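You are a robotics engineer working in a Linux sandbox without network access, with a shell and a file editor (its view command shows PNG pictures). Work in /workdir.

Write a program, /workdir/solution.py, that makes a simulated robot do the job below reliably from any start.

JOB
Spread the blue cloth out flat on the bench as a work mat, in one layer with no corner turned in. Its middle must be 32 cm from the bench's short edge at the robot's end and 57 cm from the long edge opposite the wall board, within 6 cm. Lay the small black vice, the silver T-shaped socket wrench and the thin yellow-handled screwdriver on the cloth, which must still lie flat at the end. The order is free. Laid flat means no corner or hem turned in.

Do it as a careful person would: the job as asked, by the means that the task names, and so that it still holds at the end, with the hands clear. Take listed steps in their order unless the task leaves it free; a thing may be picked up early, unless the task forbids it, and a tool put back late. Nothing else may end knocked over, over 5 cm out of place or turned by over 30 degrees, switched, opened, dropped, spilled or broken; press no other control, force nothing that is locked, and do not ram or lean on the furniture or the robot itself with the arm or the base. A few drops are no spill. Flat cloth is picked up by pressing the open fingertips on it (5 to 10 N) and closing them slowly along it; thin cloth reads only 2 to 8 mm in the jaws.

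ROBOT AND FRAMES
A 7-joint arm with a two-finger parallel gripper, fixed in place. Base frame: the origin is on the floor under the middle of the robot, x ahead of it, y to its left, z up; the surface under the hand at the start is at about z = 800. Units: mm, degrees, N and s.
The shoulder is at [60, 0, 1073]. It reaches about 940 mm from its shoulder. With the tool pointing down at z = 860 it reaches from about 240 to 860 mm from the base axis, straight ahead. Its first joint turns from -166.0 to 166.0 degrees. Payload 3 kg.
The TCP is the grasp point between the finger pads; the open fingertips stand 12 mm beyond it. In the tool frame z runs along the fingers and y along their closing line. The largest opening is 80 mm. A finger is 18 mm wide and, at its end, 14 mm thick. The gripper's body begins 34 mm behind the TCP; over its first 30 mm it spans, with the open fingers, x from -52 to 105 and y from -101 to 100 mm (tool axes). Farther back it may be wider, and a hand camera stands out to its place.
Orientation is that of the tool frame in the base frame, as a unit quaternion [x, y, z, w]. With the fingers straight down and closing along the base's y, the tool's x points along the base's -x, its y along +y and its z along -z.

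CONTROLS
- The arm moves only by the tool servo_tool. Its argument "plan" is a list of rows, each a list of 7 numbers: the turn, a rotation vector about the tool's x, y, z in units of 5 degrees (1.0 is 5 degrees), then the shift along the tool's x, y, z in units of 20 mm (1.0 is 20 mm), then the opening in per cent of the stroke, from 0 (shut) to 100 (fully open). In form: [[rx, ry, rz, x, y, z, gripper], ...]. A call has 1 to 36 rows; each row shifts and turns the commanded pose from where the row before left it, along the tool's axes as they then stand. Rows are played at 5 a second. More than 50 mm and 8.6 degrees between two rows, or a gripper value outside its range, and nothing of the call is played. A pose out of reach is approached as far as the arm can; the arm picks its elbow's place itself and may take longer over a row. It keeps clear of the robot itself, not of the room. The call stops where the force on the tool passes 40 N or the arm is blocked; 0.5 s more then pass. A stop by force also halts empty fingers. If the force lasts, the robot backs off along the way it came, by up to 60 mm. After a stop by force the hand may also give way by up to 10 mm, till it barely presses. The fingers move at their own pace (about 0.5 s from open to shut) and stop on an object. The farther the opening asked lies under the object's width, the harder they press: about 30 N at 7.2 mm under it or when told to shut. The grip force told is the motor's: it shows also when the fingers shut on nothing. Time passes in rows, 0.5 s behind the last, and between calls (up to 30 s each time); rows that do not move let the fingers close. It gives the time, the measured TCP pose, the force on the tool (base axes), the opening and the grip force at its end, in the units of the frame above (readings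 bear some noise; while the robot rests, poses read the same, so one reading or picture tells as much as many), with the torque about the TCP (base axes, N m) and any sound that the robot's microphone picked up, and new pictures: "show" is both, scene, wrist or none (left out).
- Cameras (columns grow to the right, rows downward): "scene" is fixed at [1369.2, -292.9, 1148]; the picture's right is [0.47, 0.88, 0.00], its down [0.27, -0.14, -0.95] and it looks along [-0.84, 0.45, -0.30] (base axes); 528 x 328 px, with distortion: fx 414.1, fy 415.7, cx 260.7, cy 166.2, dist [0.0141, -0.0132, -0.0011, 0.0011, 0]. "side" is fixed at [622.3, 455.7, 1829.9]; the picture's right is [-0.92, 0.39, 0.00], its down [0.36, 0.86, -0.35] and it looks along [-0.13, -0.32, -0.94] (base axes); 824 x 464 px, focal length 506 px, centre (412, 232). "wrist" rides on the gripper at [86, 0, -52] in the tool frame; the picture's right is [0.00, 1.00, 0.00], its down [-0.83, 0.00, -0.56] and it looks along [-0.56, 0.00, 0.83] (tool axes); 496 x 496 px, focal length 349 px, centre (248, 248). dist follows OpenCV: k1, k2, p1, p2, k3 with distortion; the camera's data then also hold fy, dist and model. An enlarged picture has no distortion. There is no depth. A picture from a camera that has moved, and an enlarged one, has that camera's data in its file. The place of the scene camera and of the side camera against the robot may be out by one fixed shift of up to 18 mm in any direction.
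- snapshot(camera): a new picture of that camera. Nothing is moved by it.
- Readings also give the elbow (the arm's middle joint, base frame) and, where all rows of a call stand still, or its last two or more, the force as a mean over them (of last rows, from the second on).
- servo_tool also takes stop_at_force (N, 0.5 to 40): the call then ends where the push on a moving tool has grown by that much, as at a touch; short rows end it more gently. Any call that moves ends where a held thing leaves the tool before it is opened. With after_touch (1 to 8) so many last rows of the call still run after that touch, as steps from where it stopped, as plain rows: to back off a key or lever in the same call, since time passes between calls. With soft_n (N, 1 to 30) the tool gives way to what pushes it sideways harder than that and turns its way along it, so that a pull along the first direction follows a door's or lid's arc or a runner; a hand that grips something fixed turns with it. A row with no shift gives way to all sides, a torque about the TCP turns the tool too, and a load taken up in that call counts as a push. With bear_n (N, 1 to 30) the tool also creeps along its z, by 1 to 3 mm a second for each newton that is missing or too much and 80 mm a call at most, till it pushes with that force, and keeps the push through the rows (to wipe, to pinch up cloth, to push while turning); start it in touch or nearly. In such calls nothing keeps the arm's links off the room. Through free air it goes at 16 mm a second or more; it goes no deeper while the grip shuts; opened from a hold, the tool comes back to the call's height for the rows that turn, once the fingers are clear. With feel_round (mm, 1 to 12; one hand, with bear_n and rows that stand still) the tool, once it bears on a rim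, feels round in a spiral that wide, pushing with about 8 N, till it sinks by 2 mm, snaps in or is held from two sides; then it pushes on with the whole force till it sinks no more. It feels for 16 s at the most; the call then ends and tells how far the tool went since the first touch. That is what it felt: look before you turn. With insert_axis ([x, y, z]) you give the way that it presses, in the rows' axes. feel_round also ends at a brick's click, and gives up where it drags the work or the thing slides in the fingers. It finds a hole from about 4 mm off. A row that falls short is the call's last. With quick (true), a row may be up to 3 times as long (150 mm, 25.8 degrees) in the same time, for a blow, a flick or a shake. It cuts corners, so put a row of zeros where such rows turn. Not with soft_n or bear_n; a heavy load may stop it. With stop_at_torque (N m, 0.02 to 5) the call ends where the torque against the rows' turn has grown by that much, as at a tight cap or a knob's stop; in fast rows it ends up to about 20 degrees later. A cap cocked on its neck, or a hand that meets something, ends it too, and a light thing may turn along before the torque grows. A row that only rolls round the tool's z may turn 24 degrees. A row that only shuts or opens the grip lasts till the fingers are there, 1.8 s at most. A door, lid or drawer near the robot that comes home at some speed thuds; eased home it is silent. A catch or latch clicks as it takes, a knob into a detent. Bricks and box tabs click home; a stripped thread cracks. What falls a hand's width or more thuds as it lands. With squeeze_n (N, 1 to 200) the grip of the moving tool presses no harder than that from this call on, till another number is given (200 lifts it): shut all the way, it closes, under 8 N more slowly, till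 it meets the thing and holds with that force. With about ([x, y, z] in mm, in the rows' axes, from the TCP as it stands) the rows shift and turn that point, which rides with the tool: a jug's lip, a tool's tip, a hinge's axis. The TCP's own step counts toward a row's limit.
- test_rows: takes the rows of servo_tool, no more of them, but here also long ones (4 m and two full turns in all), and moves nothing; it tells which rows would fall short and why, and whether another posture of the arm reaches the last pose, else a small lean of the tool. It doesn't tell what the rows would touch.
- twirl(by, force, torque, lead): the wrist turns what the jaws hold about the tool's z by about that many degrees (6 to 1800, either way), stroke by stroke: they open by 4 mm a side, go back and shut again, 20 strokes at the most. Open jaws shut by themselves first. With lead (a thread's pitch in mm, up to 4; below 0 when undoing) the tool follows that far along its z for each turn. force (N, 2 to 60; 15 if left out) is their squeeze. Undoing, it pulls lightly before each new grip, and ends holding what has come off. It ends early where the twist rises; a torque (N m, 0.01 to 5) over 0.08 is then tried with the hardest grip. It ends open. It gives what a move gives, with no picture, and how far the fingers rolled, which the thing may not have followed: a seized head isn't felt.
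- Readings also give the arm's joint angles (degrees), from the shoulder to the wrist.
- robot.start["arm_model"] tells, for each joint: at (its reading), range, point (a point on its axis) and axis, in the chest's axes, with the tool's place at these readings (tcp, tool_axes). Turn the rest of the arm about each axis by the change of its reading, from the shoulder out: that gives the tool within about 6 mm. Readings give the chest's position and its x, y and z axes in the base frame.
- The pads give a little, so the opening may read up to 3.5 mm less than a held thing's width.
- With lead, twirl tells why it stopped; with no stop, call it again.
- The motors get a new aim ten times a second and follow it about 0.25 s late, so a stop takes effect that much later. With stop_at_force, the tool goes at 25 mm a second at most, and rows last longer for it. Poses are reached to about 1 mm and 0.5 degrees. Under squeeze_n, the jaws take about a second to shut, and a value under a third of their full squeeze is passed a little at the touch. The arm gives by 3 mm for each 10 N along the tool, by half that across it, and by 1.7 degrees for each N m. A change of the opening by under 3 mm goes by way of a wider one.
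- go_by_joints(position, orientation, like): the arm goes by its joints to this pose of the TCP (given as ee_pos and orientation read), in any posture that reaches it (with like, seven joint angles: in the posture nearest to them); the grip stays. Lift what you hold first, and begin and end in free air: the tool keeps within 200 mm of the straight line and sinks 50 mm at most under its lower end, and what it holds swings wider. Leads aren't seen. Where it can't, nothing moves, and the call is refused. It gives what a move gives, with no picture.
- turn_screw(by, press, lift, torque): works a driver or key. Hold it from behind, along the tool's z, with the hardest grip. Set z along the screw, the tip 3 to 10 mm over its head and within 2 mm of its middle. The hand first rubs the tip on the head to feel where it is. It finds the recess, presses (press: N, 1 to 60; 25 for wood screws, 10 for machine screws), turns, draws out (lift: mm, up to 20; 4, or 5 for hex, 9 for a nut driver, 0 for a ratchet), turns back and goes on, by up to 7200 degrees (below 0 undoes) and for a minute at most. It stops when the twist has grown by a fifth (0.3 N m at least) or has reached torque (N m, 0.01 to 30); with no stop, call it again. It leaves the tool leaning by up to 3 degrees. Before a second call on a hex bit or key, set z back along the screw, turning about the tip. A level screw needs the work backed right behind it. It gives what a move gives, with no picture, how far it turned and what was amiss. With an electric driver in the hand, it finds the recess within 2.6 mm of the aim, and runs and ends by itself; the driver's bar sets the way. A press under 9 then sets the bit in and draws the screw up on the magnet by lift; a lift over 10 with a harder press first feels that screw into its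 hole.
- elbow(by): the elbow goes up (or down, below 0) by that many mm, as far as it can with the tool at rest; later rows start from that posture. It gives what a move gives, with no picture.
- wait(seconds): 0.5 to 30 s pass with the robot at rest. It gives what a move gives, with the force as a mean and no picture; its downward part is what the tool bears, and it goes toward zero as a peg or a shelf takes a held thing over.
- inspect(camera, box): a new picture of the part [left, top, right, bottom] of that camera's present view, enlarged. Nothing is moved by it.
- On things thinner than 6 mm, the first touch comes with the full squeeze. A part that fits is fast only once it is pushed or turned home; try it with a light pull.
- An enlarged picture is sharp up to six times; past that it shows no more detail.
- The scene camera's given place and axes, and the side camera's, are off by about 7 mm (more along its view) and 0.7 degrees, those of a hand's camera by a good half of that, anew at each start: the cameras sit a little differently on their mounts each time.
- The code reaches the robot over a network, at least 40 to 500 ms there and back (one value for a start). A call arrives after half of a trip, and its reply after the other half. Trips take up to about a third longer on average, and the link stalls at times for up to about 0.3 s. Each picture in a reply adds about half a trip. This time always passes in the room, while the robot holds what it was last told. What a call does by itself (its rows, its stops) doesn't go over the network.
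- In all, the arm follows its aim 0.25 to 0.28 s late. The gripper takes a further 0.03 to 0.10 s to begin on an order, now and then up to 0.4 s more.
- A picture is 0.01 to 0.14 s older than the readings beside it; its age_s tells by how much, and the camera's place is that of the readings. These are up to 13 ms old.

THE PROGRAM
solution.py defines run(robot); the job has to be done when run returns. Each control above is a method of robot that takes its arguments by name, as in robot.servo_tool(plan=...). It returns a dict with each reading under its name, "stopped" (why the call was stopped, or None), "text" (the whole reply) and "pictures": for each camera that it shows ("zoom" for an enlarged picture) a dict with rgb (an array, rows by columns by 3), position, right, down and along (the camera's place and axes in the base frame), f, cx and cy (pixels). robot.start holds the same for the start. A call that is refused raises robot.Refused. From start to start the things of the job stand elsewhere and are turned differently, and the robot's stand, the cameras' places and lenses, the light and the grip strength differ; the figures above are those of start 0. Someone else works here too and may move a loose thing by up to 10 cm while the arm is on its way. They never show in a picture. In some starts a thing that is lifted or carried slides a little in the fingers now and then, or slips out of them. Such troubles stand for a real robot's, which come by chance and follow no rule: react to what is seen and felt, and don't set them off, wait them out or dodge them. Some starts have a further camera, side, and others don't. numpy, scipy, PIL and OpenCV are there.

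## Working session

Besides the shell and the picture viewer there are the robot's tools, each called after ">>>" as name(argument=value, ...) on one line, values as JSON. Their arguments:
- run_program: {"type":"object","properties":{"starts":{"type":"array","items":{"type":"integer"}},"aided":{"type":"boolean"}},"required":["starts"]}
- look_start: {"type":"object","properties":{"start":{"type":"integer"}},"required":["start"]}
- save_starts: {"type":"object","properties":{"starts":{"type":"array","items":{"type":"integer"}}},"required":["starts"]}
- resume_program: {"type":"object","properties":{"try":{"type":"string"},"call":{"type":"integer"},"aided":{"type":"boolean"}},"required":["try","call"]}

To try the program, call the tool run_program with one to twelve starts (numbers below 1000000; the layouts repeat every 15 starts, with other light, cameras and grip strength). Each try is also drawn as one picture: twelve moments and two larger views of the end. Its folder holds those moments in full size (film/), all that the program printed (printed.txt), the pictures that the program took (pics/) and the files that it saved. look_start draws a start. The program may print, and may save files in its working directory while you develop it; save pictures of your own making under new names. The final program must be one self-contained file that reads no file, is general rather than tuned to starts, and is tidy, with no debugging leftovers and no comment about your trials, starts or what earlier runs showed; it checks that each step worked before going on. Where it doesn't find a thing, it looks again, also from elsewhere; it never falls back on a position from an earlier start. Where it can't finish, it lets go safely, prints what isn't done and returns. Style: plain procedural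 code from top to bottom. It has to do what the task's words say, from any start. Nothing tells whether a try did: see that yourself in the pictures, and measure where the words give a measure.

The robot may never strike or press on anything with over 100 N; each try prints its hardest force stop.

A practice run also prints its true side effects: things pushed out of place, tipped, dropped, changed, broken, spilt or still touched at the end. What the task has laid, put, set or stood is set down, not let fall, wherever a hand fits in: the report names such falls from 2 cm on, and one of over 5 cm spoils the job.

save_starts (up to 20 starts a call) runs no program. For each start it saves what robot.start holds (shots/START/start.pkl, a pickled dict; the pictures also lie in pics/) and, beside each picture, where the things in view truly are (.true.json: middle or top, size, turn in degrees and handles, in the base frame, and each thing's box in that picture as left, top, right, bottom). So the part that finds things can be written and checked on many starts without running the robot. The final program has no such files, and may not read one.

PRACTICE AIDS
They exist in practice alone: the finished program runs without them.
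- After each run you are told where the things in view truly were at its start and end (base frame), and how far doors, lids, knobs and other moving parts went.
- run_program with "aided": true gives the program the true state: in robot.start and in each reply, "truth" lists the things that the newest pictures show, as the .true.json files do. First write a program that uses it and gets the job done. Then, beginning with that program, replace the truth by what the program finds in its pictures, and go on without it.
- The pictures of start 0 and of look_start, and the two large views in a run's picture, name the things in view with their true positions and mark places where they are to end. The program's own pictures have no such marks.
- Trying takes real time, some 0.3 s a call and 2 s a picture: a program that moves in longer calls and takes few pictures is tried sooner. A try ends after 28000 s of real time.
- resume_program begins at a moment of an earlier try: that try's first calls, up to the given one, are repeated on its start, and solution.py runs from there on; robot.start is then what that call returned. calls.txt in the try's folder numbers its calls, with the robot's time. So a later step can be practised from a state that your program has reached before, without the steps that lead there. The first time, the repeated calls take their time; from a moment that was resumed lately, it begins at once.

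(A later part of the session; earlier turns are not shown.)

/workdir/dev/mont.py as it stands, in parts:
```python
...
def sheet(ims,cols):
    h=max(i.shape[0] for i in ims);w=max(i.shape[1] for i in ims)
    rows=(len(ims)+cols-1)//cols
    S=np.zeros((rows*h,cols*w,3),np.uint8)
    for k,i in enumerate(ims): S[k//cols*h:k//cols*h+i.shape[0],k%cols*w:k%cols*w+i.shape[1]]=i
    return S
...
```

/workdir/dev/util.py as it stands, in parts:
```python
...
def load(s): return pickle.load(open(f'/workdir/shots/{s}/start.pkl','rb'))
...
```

>>> run_program(starts=[2,3,5,6], aided=true)

```text
start 2: the program crashed; ended at 16 s after 6 calls; force stops 0; side effects: none; picture: runs/005_start2/film.png
truly, at the start (base frame, mm): microfibre cloth middle [-7.0, 597.0, 803.0]; bench left side top [417.0, 417.0, 800.0], turned 45.0 degrees; stump vice middle [428.0, 370.0, 808.0], turned 40.0 degrees; combination wrench middle [625.0, 434.0, 807.0], turned 51.0 degrees; tuning screwdriver middle [699.0, 390.0, 803.0], turned 40.0 degrees; stump vice spindle middle [425.0, 412.0, 808.0], slid to 0.0 (shut 0.0, open 12.0); stump vice thumb screw middle [442.0, 426.0, 808.0], turned to -0.0 degrees (shut -3600.0, open 0.0)
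truly, at the end (base frame, mm): microfibre cloth middle [-7.0, 597.0, 803.0]; bench left side top [417.0, 417.0, 800.0], turned 45.0 degrees; stump vice middle [428.0, 370.0, 808.0], turned 40.0 degrees; combination wrench middle [625.0, 434.0, 807.0], turned 51.0 degrees; tuning screwdriver middle [699.0, 390.0, 803.0], turned 40.0 degrees
truly, parts that move: stump vice spindle slides from 0 (shut) to 12 (open) mm: 0 at the start, 0 to 0 on the way, 0 at the end; stump vice thumb screw turns from -3600 (shut) to 0 (open) degrees: -0 at the start, -0 to -0 on the way, -0 at the end
look t 3.1 [27.6, 559.3, 1196.5] F [0.2, -0.3, -0.6] w 80.0 0.1 J [83, 19, 13, 72, -1, 114, 8]  
look t 5.0 [254.3, 499.7, 1197.2] F [0.6, -0.3, -0.1] w 80.0 0.1 J [65, 14, 3, 79, 2, 112, 5]  
look t 9.1 [603.3, 43.7, 1199.1] F [-0.6, -0.2, 0.4] w 80.0 0.1 J [36, 15, -32, 81, -5, 108, -32]  
look t 11.2 [593.8, 149.2, 1208.1] F [0.7, 0.6, 0.1] w 80.0 0.1 J [41, 10, -26, 85, -1, 100, -20]  
look t 13.7 [338.2, 339.6, 1195.4] F [0.1, 0.2, 0.8] w 80.0 0.0 J [57, -5, -6, 103, 1, 107, 5]  
look t 16.3 [58.0, 591.4, 1198.1] F [0.7, 0.5, 0.4] w 80.0 0.1 J [79, 23, 8, 67, 11, 111, 34]  
Traceback (most recent call last):
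  File "solution.py", line 162, in run
    carry('vice', (B(-235, -20), A + 180))
    ~~~~~^^^^^^^^^^^^^^^^^^^^^^^^^^^^^^^^^
  File "solution.py", line 116, in carry
    a, y0, b, y1, pitch = plan(name, S['T'][name], goal)
                          ~~~~^^^^^^^^^^^^^^^^^^^^^^^^^^
  File "solution.py", line 111, in plan
    return best[1:]
           ~~~~^^^^
TypeError: 'NoneType' object is not subscriptable

start 3: the program ran to its end; ended at 197 s after 108 calls; force stops 0; side effects: none; picture: runs/005_start3/film.png
truly, at the start (base frame, mm): microfibre cloth middle [99.0, 632.0, 803.0]; bench left side top [523.0, 453.0, 800.0], turned 45.0 degrees; stump vice middle [577.0, 321.0, 808.0], turned 92.0 degrees; combination wrench middle [731.0, 469.0, 807.0], turned 51.0 degrees; tuning screwdriver middle [805.0, 425.0, 803.0], turned 40.0 degrees
truly, at the end (base frame, mm): microfibre cloth middle [500.0, 451.0, 803.0]; bench left side top [523.0, 453.0, 800.0], turned 45.0 degrees; stump vice middle [474.0, 520.0, 812.0], turned -45.0 degrees; combination wrench middle [536.0, 413.0, 811.0], turned 45.0 degrees; tuning screwdriver middle [501.0, 452.0, 808.0], turned 45.0 degrees; stump vice thumb screw middle [531.0, 511.0, 812.0], turned to 0.0 degrees (shut -3600.0, open 0.0); stump vice spindle middle [515.0, 527.0, 812.0], slid to -0.0 (shut 0.0, open 12.0); packing leaflet middle [509.0, 184.0, 800.0]; thick round file middle [696.0, 252.0, 803.0], turned 48.0 degrees
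truly, parts that move: stump vice spindle slides from 0 (shut) to 12 (open) mm: 0 at the start, 0 to 0 on the way, -0 at the end; stump vice thumb screw turns from -3600 (shut) to 0 (open) degrees: -0 at the start, -0 to -0 on the way, 0 at the end; fore nut far clip slides from 0 (shut) to 4 (open) mm: -0 at the start, -0 to -0 on the way, -0 at the end
34, 29, 124, -50, 17, -143]  
go t 194.1 [476.2, 426.9, 889.4] F [0.5, 0.2, -0.5] w 20.1 0.1 J [4, 26, 40, 126, -39, 24, -152]  
look t 195.4 [467.9, 416.5, 1008.9] F [-0.5, -0.4, 0.6] w 80.1 0.0 J [-13, 5, 55, 139, -24, 4, -161]  
placed driver (array([501., 452.]), 45.0) wanted (array([500., 451.]), 45.0)
look t 196.5 [470.9, 423.6, 1048.5] F [-1.4, 0.7, 1.2] w 80.1 0.2 J [-21, -3, 68, 137, 8, 10, -185]  
{'microfibre cloth': {'name': 'microfibre cloth', 'centre': [500.0, 451.0, 803.0], 'corners': [[504.0, 593.0, 803.0], [356.0, 452.0, 804.0], [498.0, 302.0, 803.0], [644.0, 444.0, 803.0]], 'top_z': 805.0}, 'bench left side': {'name': 'bench left side', 'top': [523.0, 453.0, 800.0], 'size': [540.0, 580.0], 'yaw': 45.0}, 'stump vice': {'name': 'stump vice', 'centre': [474.0, 520.0, 812.0], 'size': [44.0, 90.0, 16.0], 'yaw': -45.0, 'tilt': 1, 'foot_top_z': [803.0, 821.0]}, 'combination wrench': {'name': 'combination wrench', 'centre': [536.0, 413.0, 811.0], 'size': [177.0, 72.0, 21.0], 'yaw': 45.0, 'tilt': 3, 'foot_top_z': [795.0, 826.0]}, 'tuning screwdriver': {'name': 'tuning screwdriver', 'centre': [501.0, 452.0, 808.0], 'size': [160.0, 8.0, 8.0], 'yaw': 45.0, 'tilt': 18, 'foot_top_z': [802.0, 814.0]}, 'packing leaflet': {'name': 'packing leaflet', 'centre': [509.0, 184.0, 800.0], 'corners': [[483.0, 271.0, 800.0], [418.0, 188.0, 800.0], [535.0, 97.0, 800.0], [600.0, 180.0, 800.0]], 'top_z': 802.0}, 'thick round file':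 {'name': 'thick round file', 'centre': [696.0, 252.0, 803.0], 'size': [216.0, 6.0, 6.0], 'yaw': 48.0, 'tilt': 23, 'foot_top_z': [799.0, 806.0]}, 'stump vice spindle': {'name': 'stump vice spindle', 'centre': [515.0, 527.0, 812.0], 'moves': 'slides', 'axis': [-0.7, 0.71, 0.01], 'now': -0.0, 'shut_open': [0.0, 12.0]}, 'stump vice thumb screw': {'name': 'stump vice thumb screw', 'centre': [531.0, 511.0, 812.0], 'handles': [[532.0, 510.0, 812.0]], 'moves': 'turns', 'axis': [0.7, -0.71, -0.01], 'pivot': [508.0, 534.0, 812.0], 'now': 0.0, 'shut_open': [-3600.0, 0.0]}, 'steel tray': {'name': 'steel tray', 'centre': [-37.0, 931.0, 809.0], 'size': [240.0, 210.0, 18.0], 'yaw': 45.0, 'tilt': 0, 'foot_top_z': [800.0, 818.0]}, 'flat carton': {'name': 'flat carton', 'centre': [-201.0, 1013.0, 1050.0], 'size': [300.0, 50.0, 500.0], 'yaw': 45.0, 'tilt': 0, 'foot_top_z': [800.0, 1300.0]}, 'fore nut far clip': {'name': 'fore nut far clip', 'centre': [711.0, 897.0, 822.0], 'moves': 'slides', 'axis': [-0.71, 0.71, 0.0], 'now': -0.0, 'shut_open': [0.0, 4.0]}}

start 5: the program crashed; ended at 15 s after 6 calls; force stops 0; side effects: none; picture: runs/005_start5/film.png
truly, at the start (base frame, mm): microfibre cloth middle [597.0, 8.0, 803.0]; bench left side top [417.0, -417.0, 800.0], turned -45.0 degrees; stump vice middle [360.0, -494.0, 808.0], turned -18.0 degrees; combination wrench middle [434.0, -625.0, 807.0], turned -39.0 degrees; tuning screwdriver middle [390.0, -699.0, 803.0], turned -50.0 degrees
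truly, at the end (base frame, mm): microfibre cloth middle [597.0, 8.0, 803.0]; bench left side top [417.0, -417.0, 800.0], turned -45.0 degrees; stump vice middle [360.0, -494.0, 808.0], turned -18.0 degrees; combination wrench middle [434.0, -625.0, 807.0], turned -39.0 degrees; tuning screwdriver middle [390.0, -699.0, 803.0], turned -50.0 degrees
truly, parts that move: stump vice spindle slides from 0 (shut) to 12 (open) mm: 0 at the start, 0 to 0 on the way, 0 at the end; stump vice thumb screw turns from -3600 (shut) to 0 (open) degrees: -0 at the start, -0 to -0 on the way, -0 at the end
look t 1.5 [545.2, 65.8, 1198.6] F [-0.2, 0.1, 0.2] w 79.9 0.0 J [2, 4, 6, 92, 0, 109, 1]  
look t 3.8 [522.7, -166.7, 1195.1] F [-0.4, 1.4, -0.4] w 79.9 0.1 J [-12, 5, -8, 91, -1, 109, -3]  
look t 7.6 [46.8, -606.9, 1195.2] F [0.2, 0.5, 0.8] w 79.9 0.1 J [-60, 32, -42, 61, 3, 112, -45]  
look t 9.0 [148.2, -590.8, 1207.7] F [0.2, 0.1, -0.1] w 79.9 0.0 J [-49, 22, -40, 72, 5, 104, -33]  
look t 11.3 [340.7, -343.0, 1197.5] F [-0.8, -1.1, 0.2] w 79.9 0.1 J [-24, -5, -24, 102, -4, 107, -3]  
look t 14.7 [594.0, -58.4, 1197.4] F [0.2, -0.5, 0.3] w 79.9 0.1 J [-6, 12, -5, 83, 12, 108, 25]  
Traceback (most recent call last):
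  File "solution.py", line 162, in run
    carry('vice', (B(-235, -20), A + 180))
    ~~~~~^^^^^^^^^^^^^^^^^^^^^^^^^^^^^^^^^
  File "solution.py", line 116, in carry
    a, y0, b, y1, pitch = plan(name, S['T'][name], goal)
                          ~~~~^^^^^^^^^^^^^^^^^^^^^^^^^^
  File "solution.py", line 111, in plan
    return best[1:]
           ~~~~^^^^
TypeError: 'NoneType' object is not subscriptable

start 6: the program ran to its end; ended at 161 s after 88 calls; force stops 0; side effects: none; picture: runs/005_start6/film.png
truly, at the start (base frame, mm): microfibre cloth middle [28.0, 703.0, 803.0]; bench left side top [453.0, 523.0, 800.0], turned 45.0 degrees; stump vice middle [484.0, 385.0, 808.0], turned -12.0 degrees; combination wrench middle [660.0, 540.0, 807.0], turned 51.0 degrees; tuning screwdriver middle [735.0, 496.0, 803.0], turned 40.0 degrees; packing leaflet middle [438.0, 254.0, 800.0]; stump vice spindle middle [515.0, 413.0, 808.0], slid to 0.0 (shut 0.0, open 12.0); stump vice thumb screw middle [537.0, 408.0, 808.0], turned to -0.0 degrees (shut -3600.0, open 0.0); thick round file middle [625.0, 322.0, 803.0], turned 48.0 degrees
truly, at the end (base frame, mm): microfibre cloth middle [428.0, 520.0, 803.0]; bench left side top [453.0, 523.0, 800.0], turned 45.0 degrees; stump vice middle [403.0, 588.0, 812.0], turned -45.0 degrees; combination wrench middle [465.0, 484.0, 811.0], turned 45.0 degrees; tuning screwdriver middle [429.0, 520.0, 808.0], turned 44.0 degrees; stump vice thumb screw middle [460.0, 578.0, 812.0], turned to -0.0 degrees (shut -3600.0, open 0.0); stump vice spindle middle [445.0, 594.0, 812.0], slid to -0.0 (shut 0.0, open 12.0); packing leaflet middle [438.0, 254.0, 800.0]; thick round file middle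 [625.0, 322.0, 803.0], turned 48.0 degrees
truly, parts that move: stump vice spindle slides from 0 (shut) to 12 (open) mm: 0 at the start, 0 to 0 on the way, -0 at the end; stump vice thumb screw turns from -3600 (shut) to 0 (open) degrees: -0 at the start, -0 to -0 on the way, -0 at the end; fore nut far clip slides from 0 (shut) to 4 (open) mm: -0 at the start, -0 to -0 on the way, -0 at the end
got 
go t 156.9 [403.4, 494.7, 819.0] F [0.4, -0.2, 0.2] w 19.6 0.0 J [36, 32, 19, 118, -23, 29, -154]  
go t 158.1 [402.4, 494.0, 890.1] F [-0.1, 0.4, -0.2] w 19.6 0.2 J [31, 23, 24, 120, -18, 35, -158]  
look t 159.8 [398.6, 490.8, 1007.7] F [-0.1, 0.0, -0.9] w 79.8 0.0 J [34, 5, 18, 135, -38, 8, -137]  
   CHANGED driver (array([430., 522.]), 45.0) -> (array([429., 520.]), 44.0) 19
placed driver (array([429., 520.]), 44.0) wanted (array([428., 520.]), 45.0)
look t 160.8 [397.1, 489.7, 1048.4] F [-0.6, -0.5, 0.1] w 79.8 0.1 J [33, 0, 21, 135, -22, 12, -151]  
{'microfibre cloth': {'name': 'microfibre cloth', 'centre': [428.0, 520.0, 803.0], 'corners': [[284.0, 522.0, 804.0], [425.0, 372.0, 803.0], [574.0, 512.0, 803.0], [433.0, 662.0, 803.0]], 'top_z': 804.0}, 'bench left side': {'name': 'bench left side', 'top': [453.0, 523.0, 800.0], 'size': [540.0, 580.0], 'yaw': 45.0}, 'stump vice': {'name': 'stump vice', 'centre': [403.0, 588.0, 812.0], 'size': [44.0, 90.0, 16.0], 'yaw': -45.0, 'tilt': 1, 'foot_top_z': [803.0, 821.0]}, 'combination wrench': {'name': 'combination wrench', 'centre': [465.0, 484.0, 811.0], 'size': [177.0, 72.0, 21.0], 'yaw': 45.0, 'tilt': 3, 'foot_top_z': [795.0, 826.0]}, 'tuning screwdriver': {'name': 'tuning screwdriver', 'centre': [429.0, 520.0, 808.0], 'size': [160.0, 8.0, 8.0], 'yaw': 44.0, 'tilt': 19, 'foot_top_z': [802.0, 814.0]}, 'packing leaflet':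 {'name': 'packing leaflet', 'centre': [438.0, 254.0, 800.0], 'corners': [[412.0, 341.0, 800.0], [348.0, 259.0, 800.0], [464.0, 168.0, 800.0], [529.0, 250.0, 800.0]], 'top_z': 802.0}, 'stump vice spindle': {'name': 'stump vice spindle', 'centre': [445.0, 594.0, 812.0], 'moves': 'slides', 'axis': [-0.7, 0.71, 0.01], 'now': -0.0, 'shut_open': [0.0, 12.0]}, 'stump vice thumb screw': {'name': 'stump vice thumb screw', 'centre': [460.0, 578.0, 812.0], 'handles': [[461.0, 578.0, 812.0]], 'moves': 'turns', 'axis': [0.7, -0.71, -0.01], 'pivot': [438.0, 601.0, 812.0], 'now': -0.0, 'shut_open': [-3600.0, 0.0]}, 'thick round file': {'name': 'thick round file', 'centre': [625.0, 322.0, 803.0], 'size': [216.0, 6.0, 6.0], 'yaw': 48.0, 'tilt': 23, 'foot_top_z': [799.0, 806.0]}, 'steel tray': {'name': 'steel tray', 'centre': [-108.0, 1002.0, 809.0], 'size': [240.0, 210.0, 18.0], 'yaw': 45.0, 'tilt': 0, 'foot_top_z': [800.0, 818.0]}, 'fore nut far clip': {'name': 'fore nut far clip', 'centre': [640.0, 968.0, 822.0], 'moves': 'slides', 'axis': [-0.71, 0.71, 0.0], 'now': -0.0, 'shut_open': [0.0, 4.0]}}
```

```bash
cd /workdir; grep -E "CHANGED|plan|shut|placed|touch|set t|carry|lift|slide" runs/005_start3/printed.txt | cut -c1-230 | head -70; echo; grep -E "CHANGED|plan" runs/005_start6/printed.txt | cut -c1-200; ls runs/005_start3
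```

```text
plan vice [571.00365504 320.79060302] 2.0 [375.21468273 268.44513011] 135.00000000000006 0
touch t 23.9 [569.6, 319.8, 812.6] F [-0.3, -0.2, 0.3] w 65.8 0.0 J [55, 35, -23, 115, 23, 35, 15] stopped in row 11: the force on the tool changed by as much as was asked; the commanded pose now lies on the row's line, as far alo
shut t 26.2 [568.1, 320.4, 814.4] F [0.5, -0.4, 0.3] w 0.0 17.9 J [56, 34, -24, 115, 23, 35, 15]  
   CHANGED vice (array([577., 321.]), 92.0) -> (array([668., 346.]), 127.0) 0
   CHANGED wrench (array([731., 469.]), 51.0) -> (array([734., 477.]), 55.0) 4
plan vice [663.20818694 342.38910986] 37.0 [375.21468273 268.44513011] 135.00000000000006 0
touch t 37.7 [662.0, 342.5, 812.5] F [-0.9, -1.1, 1.0] w 65.8 0.2 J [45, 46, -18, 91, 18, 45, -18] stopped in row 11: the force on the tool changed by as much as was asked; the commanded pose now lies on the row's line, as far alo
shut t 39.8 [663.1, 342.0, 813.7] F [0.2, 0.3, -0.5] w 43.8 24.9 J [45, 46, -18, 92, 19, 45, -18]  
lift t 41.2 [664.8, 342.3, 853.1] F [0.6, 0.2, -2.8] w 43.8 24.8 J [45, 43, -19, 91, 17, 50, -17]  
carry t 44.5 [373.7, 268.8, 850.9] F [-0.4, 1.3, -2.3] w 43.8 24.9 J [42, 4, -1, 154, 0, 22, -95]  
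   CHANGED vice (array([668., 346.]), 127.0) -> (array([369., 273.]), -135.0) 0
set t 48.1 [375.9, 270.0, 813.7] F [0.2, 0.0, -2.3] w 43.8 24.9 J [45, 11, -4, 153, 3, 16, -96] stopped in row 10: the force on the tool changed by as much as was asked; the commanded pose now lies on the row's line, as far along 
   CHANGED vice (array([369., 273.]), -135.0) -> (array([371., 274.]), -135.0) 0
placed vice (array([371., 274.]), -135.0) wanted (array([370.97204204, 272.6877708 ]), 225.0)
slide t 67.2 [566.5, 410.8, 816.0] F [-1.8, 0.6, 4.6] w 79.9 0.1 J [17, 41, 24, 102, -23, 41, -82]  
   CHANGED cloth (array([ 99., 632.]), 0) -> (array([500., 451.]), 0) None
plan vice [375.24264069 269.75735931] 135.0 [478.78679656 523.12489168] 225.00000000000003 0
touch t 78.3 [373.3, 269.0, 812.6] F [-0.7, -1.0, 0.6] w 66.0 0.1 J [34, 11, 6, 153, -4, 16, -92] stopped in row 11: the force on the tool changed by as much as was asked; the commanded pose now lies on the row's line, as far alon
shut t 80.5 [373.5, 270.0, 813.6] F [-0.6, 1.7, 0.7] w 43.9 24.2 J [34, 11, 6, 153, -4, 16, -92]  
lift t 82.1 [374.6, 268.0, 851.4] F [0.4, -0.2, -2.5] w 43.9 25.0 J [33, 4, 8, 154, -2, 22, -93]  
carry t 85.2 [480.0, 522.7, 852.2] F [-0.5, 0.3, -1.6] w 43.9 24.2 J [33, 39, 21, 98, -18, 46, -163]  
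   CHANGED vice (array([370., 273.]), -135.0) -> (array([477., 519.]), -45.0) 1
set t 88.4 [477.6, 524.5, 819.6] F [0.2, -1.0, 0.1] w 43.9 24.8 J [34, 42, 20, 98, -20, 44, -161] stopped in row 8: the force on the tool changed by as much as was asked; the commanded pose now lies on the row's line, as far along
   CHANGED vice (array([477., 519.]), -45.0) -> (array([474., 520.]), -45.0) 1
placed vice (array([474., 520.]), -45.0) wanted (array([474.54415588, 518.88225099]), -45.0)
plan wrench [708.60033644 452.05792529] 55.0 [507.4246212  394.07790411] 44.999999999999986 -5
touch t 104.1 [708.3, 454.2, 813.2] F [-0.4, -0.5, 0.9] w 36.2 0.1 J [35, 62, 0, 60, 2, 53, -22] stopped in row 11: the force on the tool changed by as much as was asked; the commanded pose now lies on the row's line, as far along
shut t 106.3 [708.6, 454.1, 815.0] F [0.7, -0.6, 0.3] w 7.4 25.1 J [35, 62, 0, 60, 2, 54, -22]  
lift t 107.7 [708.2, 451.4, 854.6] F [0.3, 0.1, -0.8] w 0.0 19.6 J [34, 58, 0, 62, 2, 55, -22]  
carry t 108.7 [702.9, 451.7, 856.5] F [0.8, 2.5, 1.1] w 0.0 19.4 J [35, 56, 0, 65, 2, 54, -21] stopped in row 2: the held thing left the tool; the commanded pose is now the measured one 
   CHANGED wrench (array([733., 478.]), 55.0) -> (array([731., 475.]), 53.0) 4
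plan wrench [704.74534337 450.9595548 ] 53.000000000000014 [507.4246212  394.07790411] 44.999999999999986 -5
touch t 121.3 [705.5, 451.7, 813.2] F [-1.8, 0.4, 0.6] w 35.4 0.0 J [34, 61, 0, 62, 2, 52, -20] stopped in row 11: the force on the tool changed by as much as was asked; the commanded pose now lies on the row's line, as far along 
shut t 123.4 [705.7, 451.8, 814.2] F [-0.6, -0.7, 1.2] w 7.1 25.0 J [35, 61, 0, 62, 2, 52, -19]  
lift t 124.8 [703.6, 452.0, 852.3] F [-0.8, 0.0, -0.6] w 0.0 19.8 J [35, 57, 0, 64, 1, 55, -19]  
carry t 125.9 [694.8, 450.7, 854.3] F [1.1, 1.5, 1.6] w 0.0 19.2 J [35, 54, 0, 68, 2, 53, -18] stopped in row 2: the held thing left the tool; the commanded pose is now the measured one 
   CHANGED wrench (array([732., 475.]), 53.0) -> (array([728., 473.]), 53.0) 4
plan wrench [701.74534337 448.9595548 ] 53.0 [507.4246212  394.07790411] 44.999999999999986 0
touch t 138.3 [700.0, 446.0, 812.2] F [-0.5, 0.0, 0.7] w 35.7 0.0 J [34, 63, 2, 57, -2, 60, -17] stopped in row 10: the force on the tool changed by as much as was asked; the commanded pose now lies on the row's line, as far along
shut t 141.5 [698.7, 446.5, 813.5] F [-0.1, -0.3, 1.3] w 7.5 25.2 J [34, 63, 2, 58, -2, 59, -17]  
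lift t 142.9 [704.0, 449.1, 852.7] F [-0.1, -0.4, -0.8] w 0.0 7.1 J [34, 61, 2, 56, -2, 64, -17]  
carry t 144.1 [678.2, 444.5, 853.3] F [0.1, 1.5, 1.1] w 0.0 19.6 J [34, 53, 2, 69, -2, 57, -15] stopped in row 3: the held thing left the tool; the commanded pose is now the measured one 
   CHANGED wrench (array([728., 473.]), 53.0) -> (array([717., 491.]), 45.0) 4
plan wrench [687.65506858 470.84745674] 45.0 [507.4246212  394.07790411] 44.999999999999986 0
touch t 157.0 [686.9, 470.7, 812.4] F [0.1, -0.2, 0.7] w 36.0 0.4 J [35, 64, 3, 55, -3, 61, -7] stopped in row 10: the force on the tool changed by as much as was asked; the commanded pose now lies on the row's line, as far along 
shut t 159.2 [686.9, 471.8, 814.4] F [-0.3, -0.4, 0.0] w 7.1 24.3 J [35, 65, 4, 54, -3, 61, -7]  
lift t 160.6 [689.0, 470.9, 851.4] F [0.0, 0.0, -1.1] w 7.1 24.8 J [35, 61, 3, 54, -4, 64, -7]  
carry t 162.7 [507.0, 392.9, 852.5] F [-0.3, 0.1, -1.0] w 7.1 25.1 J [36, 26, 5, 118, -4, 36, -1]  
   CHANGED wrench (array([716., 491.]), 45.0) -> (array([536., 413.]), 45.0) 2
set t 166.1 [506.7, 393.4, 818.3] F [0.1, 0.3, 0.6] w 7.1 24.9 J [36, 30, 5, 117, -4, 33, -1] stopped in row 8: the force on the tool changed by as much as was asked; the commanded pose now lies on the row's line, as far along as 
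placed wrench (array([536., 413.]), 45.0) wanted (array([536.76955262, 414.23044738]), 45.0)
plan driver [778.18844449 402.50243366] 220.00000000000003 [475.25126266 426.25126266] 225.0 15
touch t 181.6 [779.8, 400.3, 814.1] F [0.2, 0.0, 0.9] w 31.6 0.0 J [11, 69, 31, 58, -34, 46, -179] stopped in row 12: the force on the tool changed by as much as was asked; the commanded pose now lies on the row's line, as far alo
shut t 183.7 [779.8, 400.5, 815.7] F [-0.8, -0.8, 0.8] w 5.9 24.9 J [11, 69, 31, 58, -34, 46, -178]  
   CHANGED driver (array([805., 425.]), 40.0) -> (array([807., 424.]), 40.0) 23
lift t 185.2 [777.3, 402.7, 853.6] F [0.2, 0.1, 0.0] w 5.9 25.5 J [10, 65, 32, 60, -33, 48, -178]  
carry t 188.1 [476.2, 425.3, 852.8] F [0.2, -0.6, -0.3] w 5.9 25.0 J [9, 29, 33, 125, -45, 19, -147]  
   CHANGED driver (array([807., 424.]), 40.0) -> (array([501., 451.]), 45.0) 23
set t 191.5 [475.5, 427.1, 819.4] F [0.8, -0.4, 1.4] w 5.9 25.4 J [12, 34, 29, 123, -49, 17, -144] stopped in row 8: the force on the tool changed by as much as was asked; the commanded pose now lies on the row's line, as far alon
placed driver (array([501., 452.]), 45.0) wanted (array([500., 451.]), 45.0)
{'microfibre cloth': {'name': 'microfibre cloth', 'centre': [500.0, 451.0, 803.0], 'corners': [[504.0, 593.0, 803.0], [356.0, 452.0, 804.0], [498.0, 302.0, 803.0], [644.0, 444.0, 803.0]], 'top_z': 805.0}, 'bench left side': {'name

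plan vice [485.24747014 390.8688856 ] 78.0 [305.21468273 338.44513011] -45.000000000000014 0
   CHANGED vice (array([484., 385.]), -12.0) -> (array([423., 363.]), -47.0) 0
plan vice [427.38812221 367.09199016] 43.0 [305.21468273 338.44513011] -45.000000000000014 0
   CHANGED vice (array([422., 363.]), -47.0) -> (array([301., 343.]), -135.0) 4
   CHANGED vice (array([301., 343.]), -135.0) -> (array([308., 344.]), -136.0) 0
   CHANGED cloth (array([ 28., 703.]), 0) -> (array([428., 520.]), 0) None
plan vice [312.16795022 339.6839612 ] 134.0 [406.78679656 592.12489168] 225.0 0
   CHANGED vice (array([308., 344.]), -136.0) -> (array([328., 400.]), -116.0) 0
plan vice [333.39276428 397.36977312] 154.0 [406.78679656 592.12489168] 225.0 0
   CHANGED vice (array([328., 399.]), -116.0) -> (array([403., 587.]), -45.0) 2
plan wrench [632.92233756 516.89047389] 231.0 [435.4246212  463.07790411] 224.99999999999997 0
   CHANGED wrench (array([661., 540.]), 51.0) -> (array([465., 482.]), 45.0) 2
plan driver [708.18844449 473.50243366] 220.0 [403.25126266 495.25126266] 225.0 5
   CHANGED driver (array([736., 495.]), 40.0) -> (array([430., 522.]), 45.0) 21
   CHANGED driver (array([430., 522.]), 45.0) -> (array([429., 520.]), 44.0) 19
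calls.txt
film
film.png
pics
printed.txt
solution.py
views.pkl
```

View /workdir/runs/005_start3/film.png

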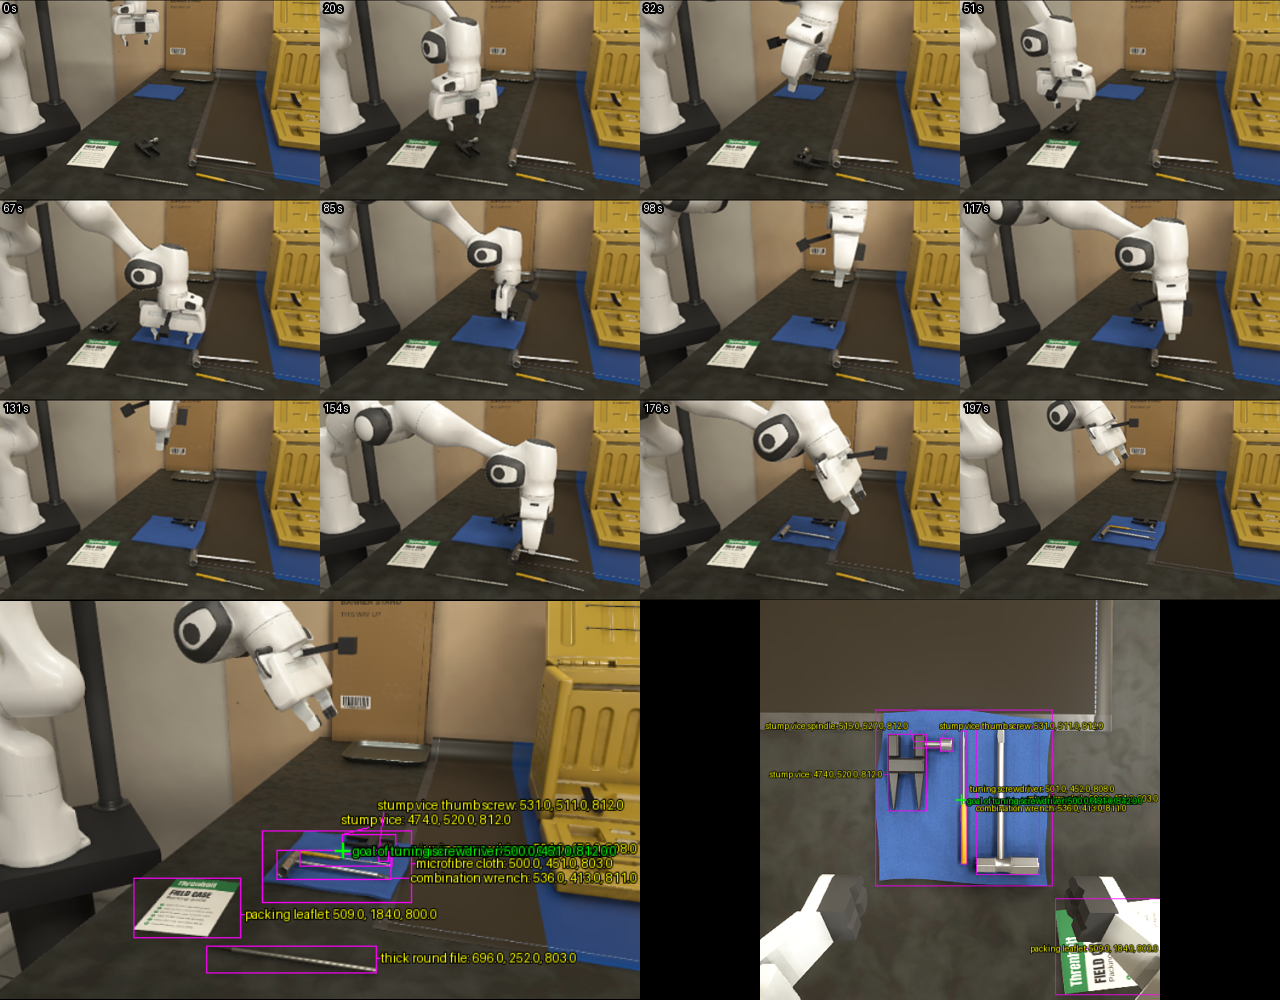

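```bash
cd /workdir/dev; python3 -c "
from util import *
ims=[]
for run in ('005_start3','005_start6'):
  D=pickle.load(open(f'../runs/{run}/views.pkl','rb'))
  for d in D:
    if d['tag'] in ('shut wrench','held wrench') :
        im=d['pic']['rgb'][:,:,::-1].copy(); cv2.putText(im,d['tag']+' '+str(d['time']),(5,20),0,0.7,(0,255,0),2); ims.append(im)
        print(d['tag'],d['truth']['combination wrench'])
cv2.imwrite('o.png',cv2.resize(sheet(ims,4),None,fx=.8,fy=.8))
"; grep -n -A12 "plan wrench" ../runs/005_start6/printed.txt | cut -c1-150
```

```text
shut wrench {'name': 'combination wrench', 'centre': [733.0, 478.0, 807.0], 'size': [177.0, 72.0, 21.0], 'yaw': 55.0, 'tilt': 4, 'foot_top_z': [791.0, 823.0]}
held wrench {'name': 'combination wrench', 'centre': [731.0, 475.0, 807.0], 'size': [177.0, 72.0, 21.0], 'yaw': 53.0, 'tilt': 4, 'foot_top_z': [791.0, 823.0]}
shut wrench {'name': 'combination wrench', 'centre': [732.0, 475.0, 807.0], 'size': [177.0, 72.0, 21.0], 'yaw': 53.0, 'tilt': 4, 'foot_top_z': [791.0, 823.0]}
held wrench {'name': 'combination wrench', 'centre': [728.0, 473.0, 807.0], 'size': [177.0, 72.0, 21.0], 'yaw': 53.0, 'tilt': 4, 'foot_top_z': [791.0, 823.0]}
shut wrench {'name': 'combination wrench', 'centre': [728.0, 473.0, 807.0], 'size': [177.0, 72.0, 21.0], 'yaw': 53.0, 'tilt': 4, 'foot_top_z': [791.0, 823.0]}
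held wrench {'name': 'combination wrench', 'centre': [717.0, 491.0, 807.0], 'size': [177.0, 72.0, 21.0], 'yaw': 45.0, 'tilt': 4, 'foot_top_z': [791.0, 823.0]}
shut wrench {'name': 'combination wrench', 'centre': [716.0, 491.0, 807.0], 'size': [177.0, 72.0, 21.0], 'yaw': 45.0, 'tilt': 4, 'foot_top_z': [791.0, 823.0]}
held wrench {'name': 'combination wrench', 'centre': [536.0, 413.0, 845.0], 'size': [177.0, 72.0, 21.0], 'yaw': 45.0, 'tilt': 2, 'foot_top_z': [831.0, 859.0]}
shut wrench {'name': 'combination wrench', 'centre': [661.0, 540.0, 807.0], 'size': [177.0, 72.0, 21.0], 'yaw': 51.0, 'tilt': 4, 'foot_top_z': [791.0, 823.0]}
held wrench {'name': 'combination wrench', 'centre': [465.0, 482.0, 845.0], 'size': [177.0, 72.0, 21.0], 'yaw': 45.0, 'tilt': 2, 'foot_top_z': [831.0, 860.0]}
101:plan wrench [632.92233756 516.89047389] 231.0 [435.4246212  463.07790411] 224.99999999999997 0
102-go t 119.1 [632.7, 517.5, 889.1] F [0.0, -0.9, 0.9] w 36.1 0.0 J [34, 54, 14, 63, -13, 63, -183]  
103-go t 120.3 [632.9, 516.5, 838.6] F [0.0, -0.4, 0.9] w 36.1 0.1 J [34, 59, 14, 62, -14, 60, -183]  
104-touch t 123.2 [632.8, 516.0, 812.5] F [0.0, -1.0, 1.2] w 35.9 0.0 J [34, 61, 14, 62, -14, 58, -183] stopped in row 11: the force on the tool chang
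105-go t 124.1 [632.8, 516.2, 813.9] F [-0.8, 0.1, 0.1] w 36.1 0.1 J [33, 61, 14, 62, -14, 58, -183]  
106-shut t 125.4 [633.1, 516.8, 814.7] F [-0.6, -1.3, 2.2] w 7.2 25.0 J [34, 61, 14, 62, -14, 59, -183]  
107-lift t 126.8 [632.9, 516.0, 852.0] F [-0.8, 0.5, -0.9] w 7.2 25.1 J [33, 58, 15, 63, -14, 61, -183]  
108-carry t 128.9 [435.1, 462.6, 853.7] F [0.8, -0.6, -2.1] w 7.2 25.6 J [34, 27, 17, 117, -13, 37, -165]  
109-   CHANGED wrench (array([661., 540.]), 51.0) -> (array([465., 482.]), 45.0) 2
110-go t 129.9 [435.2, 464.1, 829.9] F [0.2, 0.1, -1.8] w 7.2 24.6 J [34, 30, 17, 117, -15, 35, -164]  
111-set t 132.2 [435.7, 463.5, 818.9] F [-0.1, -0.7, -0.6] w 7.2 25.0 J [34, 32, 16, 116, -15, 34, -164] stopped in row 8: the force on the tool chang
112-go t 133.6 [435.8, 463.4, 819.0] F [0.3, 0.6, -0.1] w 20.5 0.2 J [34, 32, 16, 116, -15, 34, -164]  
113-go t 134.9 [434.9, 462.7, 888.5] F [-0.7, -0.9, -0.6] w 20.5 0.1 J [31, 24, 20, 117, -12, 41, -166]  
```

View /workdir/dev/o.png

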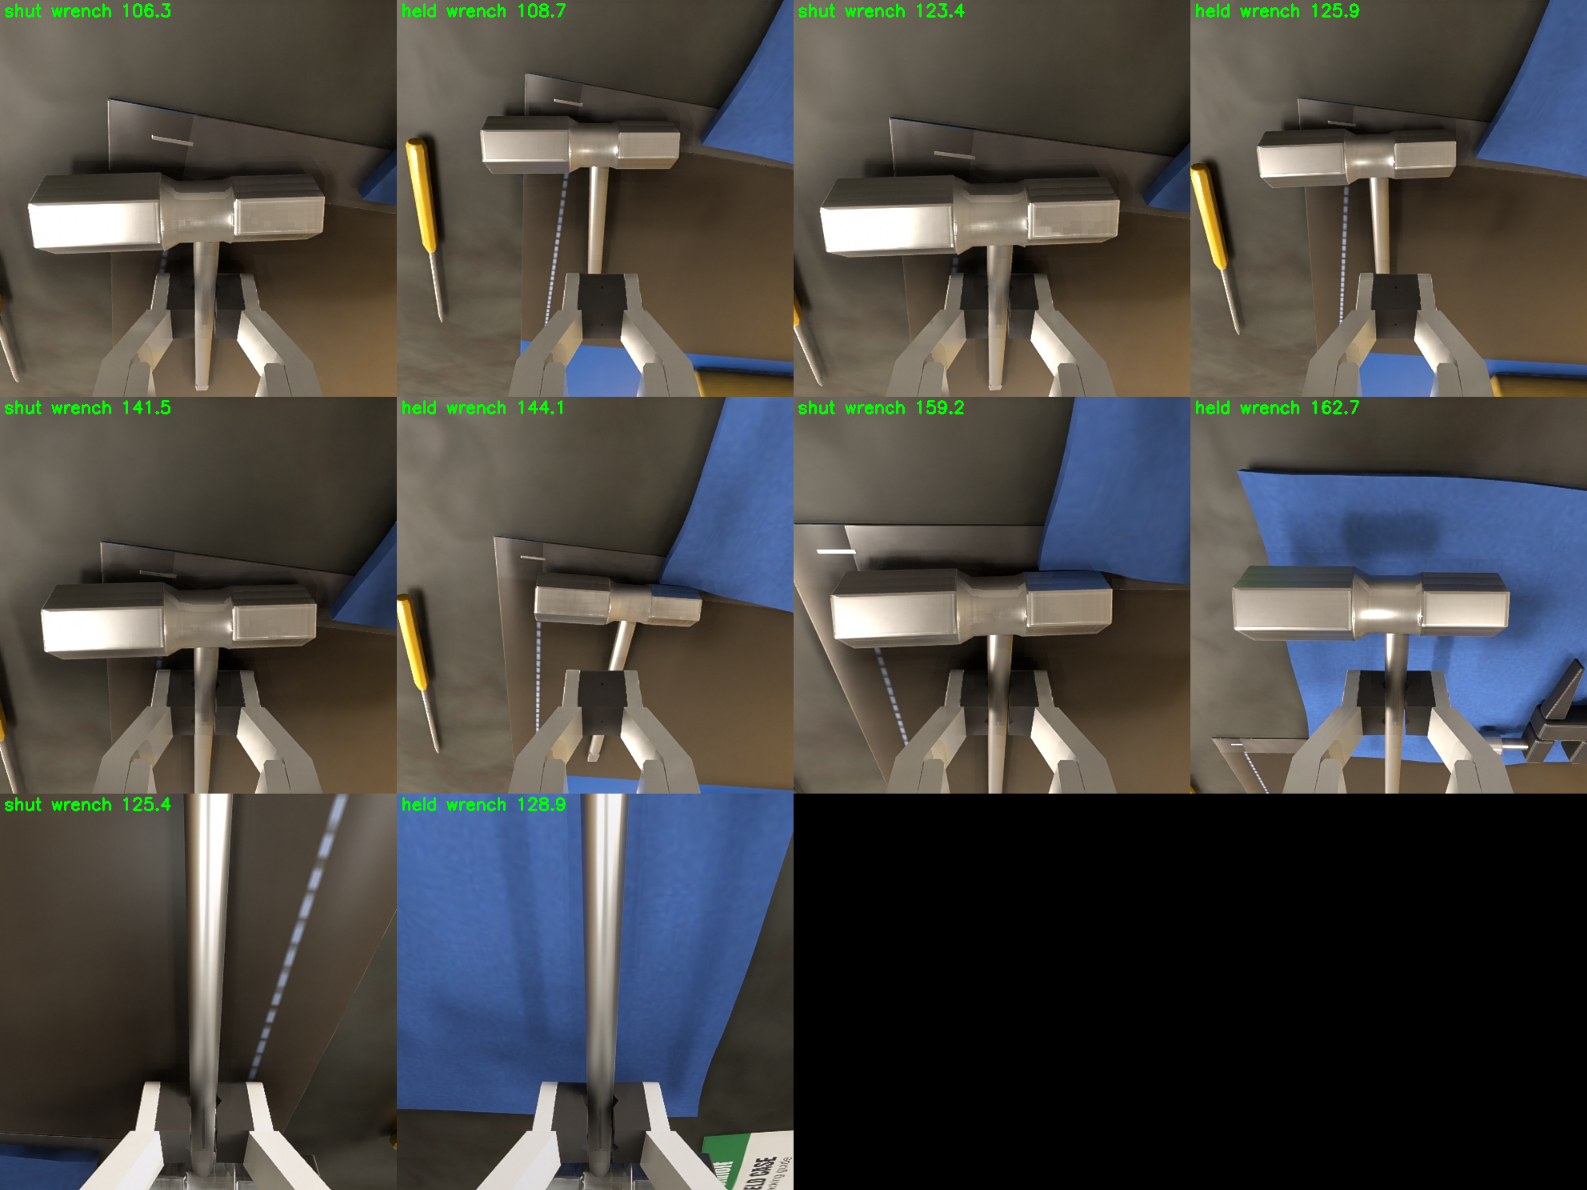

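```bash
cd /workdir/dev; cat > o3.py <<'E'
from util import *
import sys
ims=[]
for run in sys.argv[1:]:
  D=pickle.load(open(f'../runs/{run}/views.pkl','rb'))
  for d in D[1:7]:
    ims.append(cv2.resize(d['pic']['rgb'][:,:,::-1],None,fx=.6,fy=.6,interpolation=cv2.INTER_AREA))
cv2.imwrite('o.png',sheet(ims,6))
E
python3 o3.py 005_start2 005_start3 005_start5 005_start6
```

```text
(no output)
```

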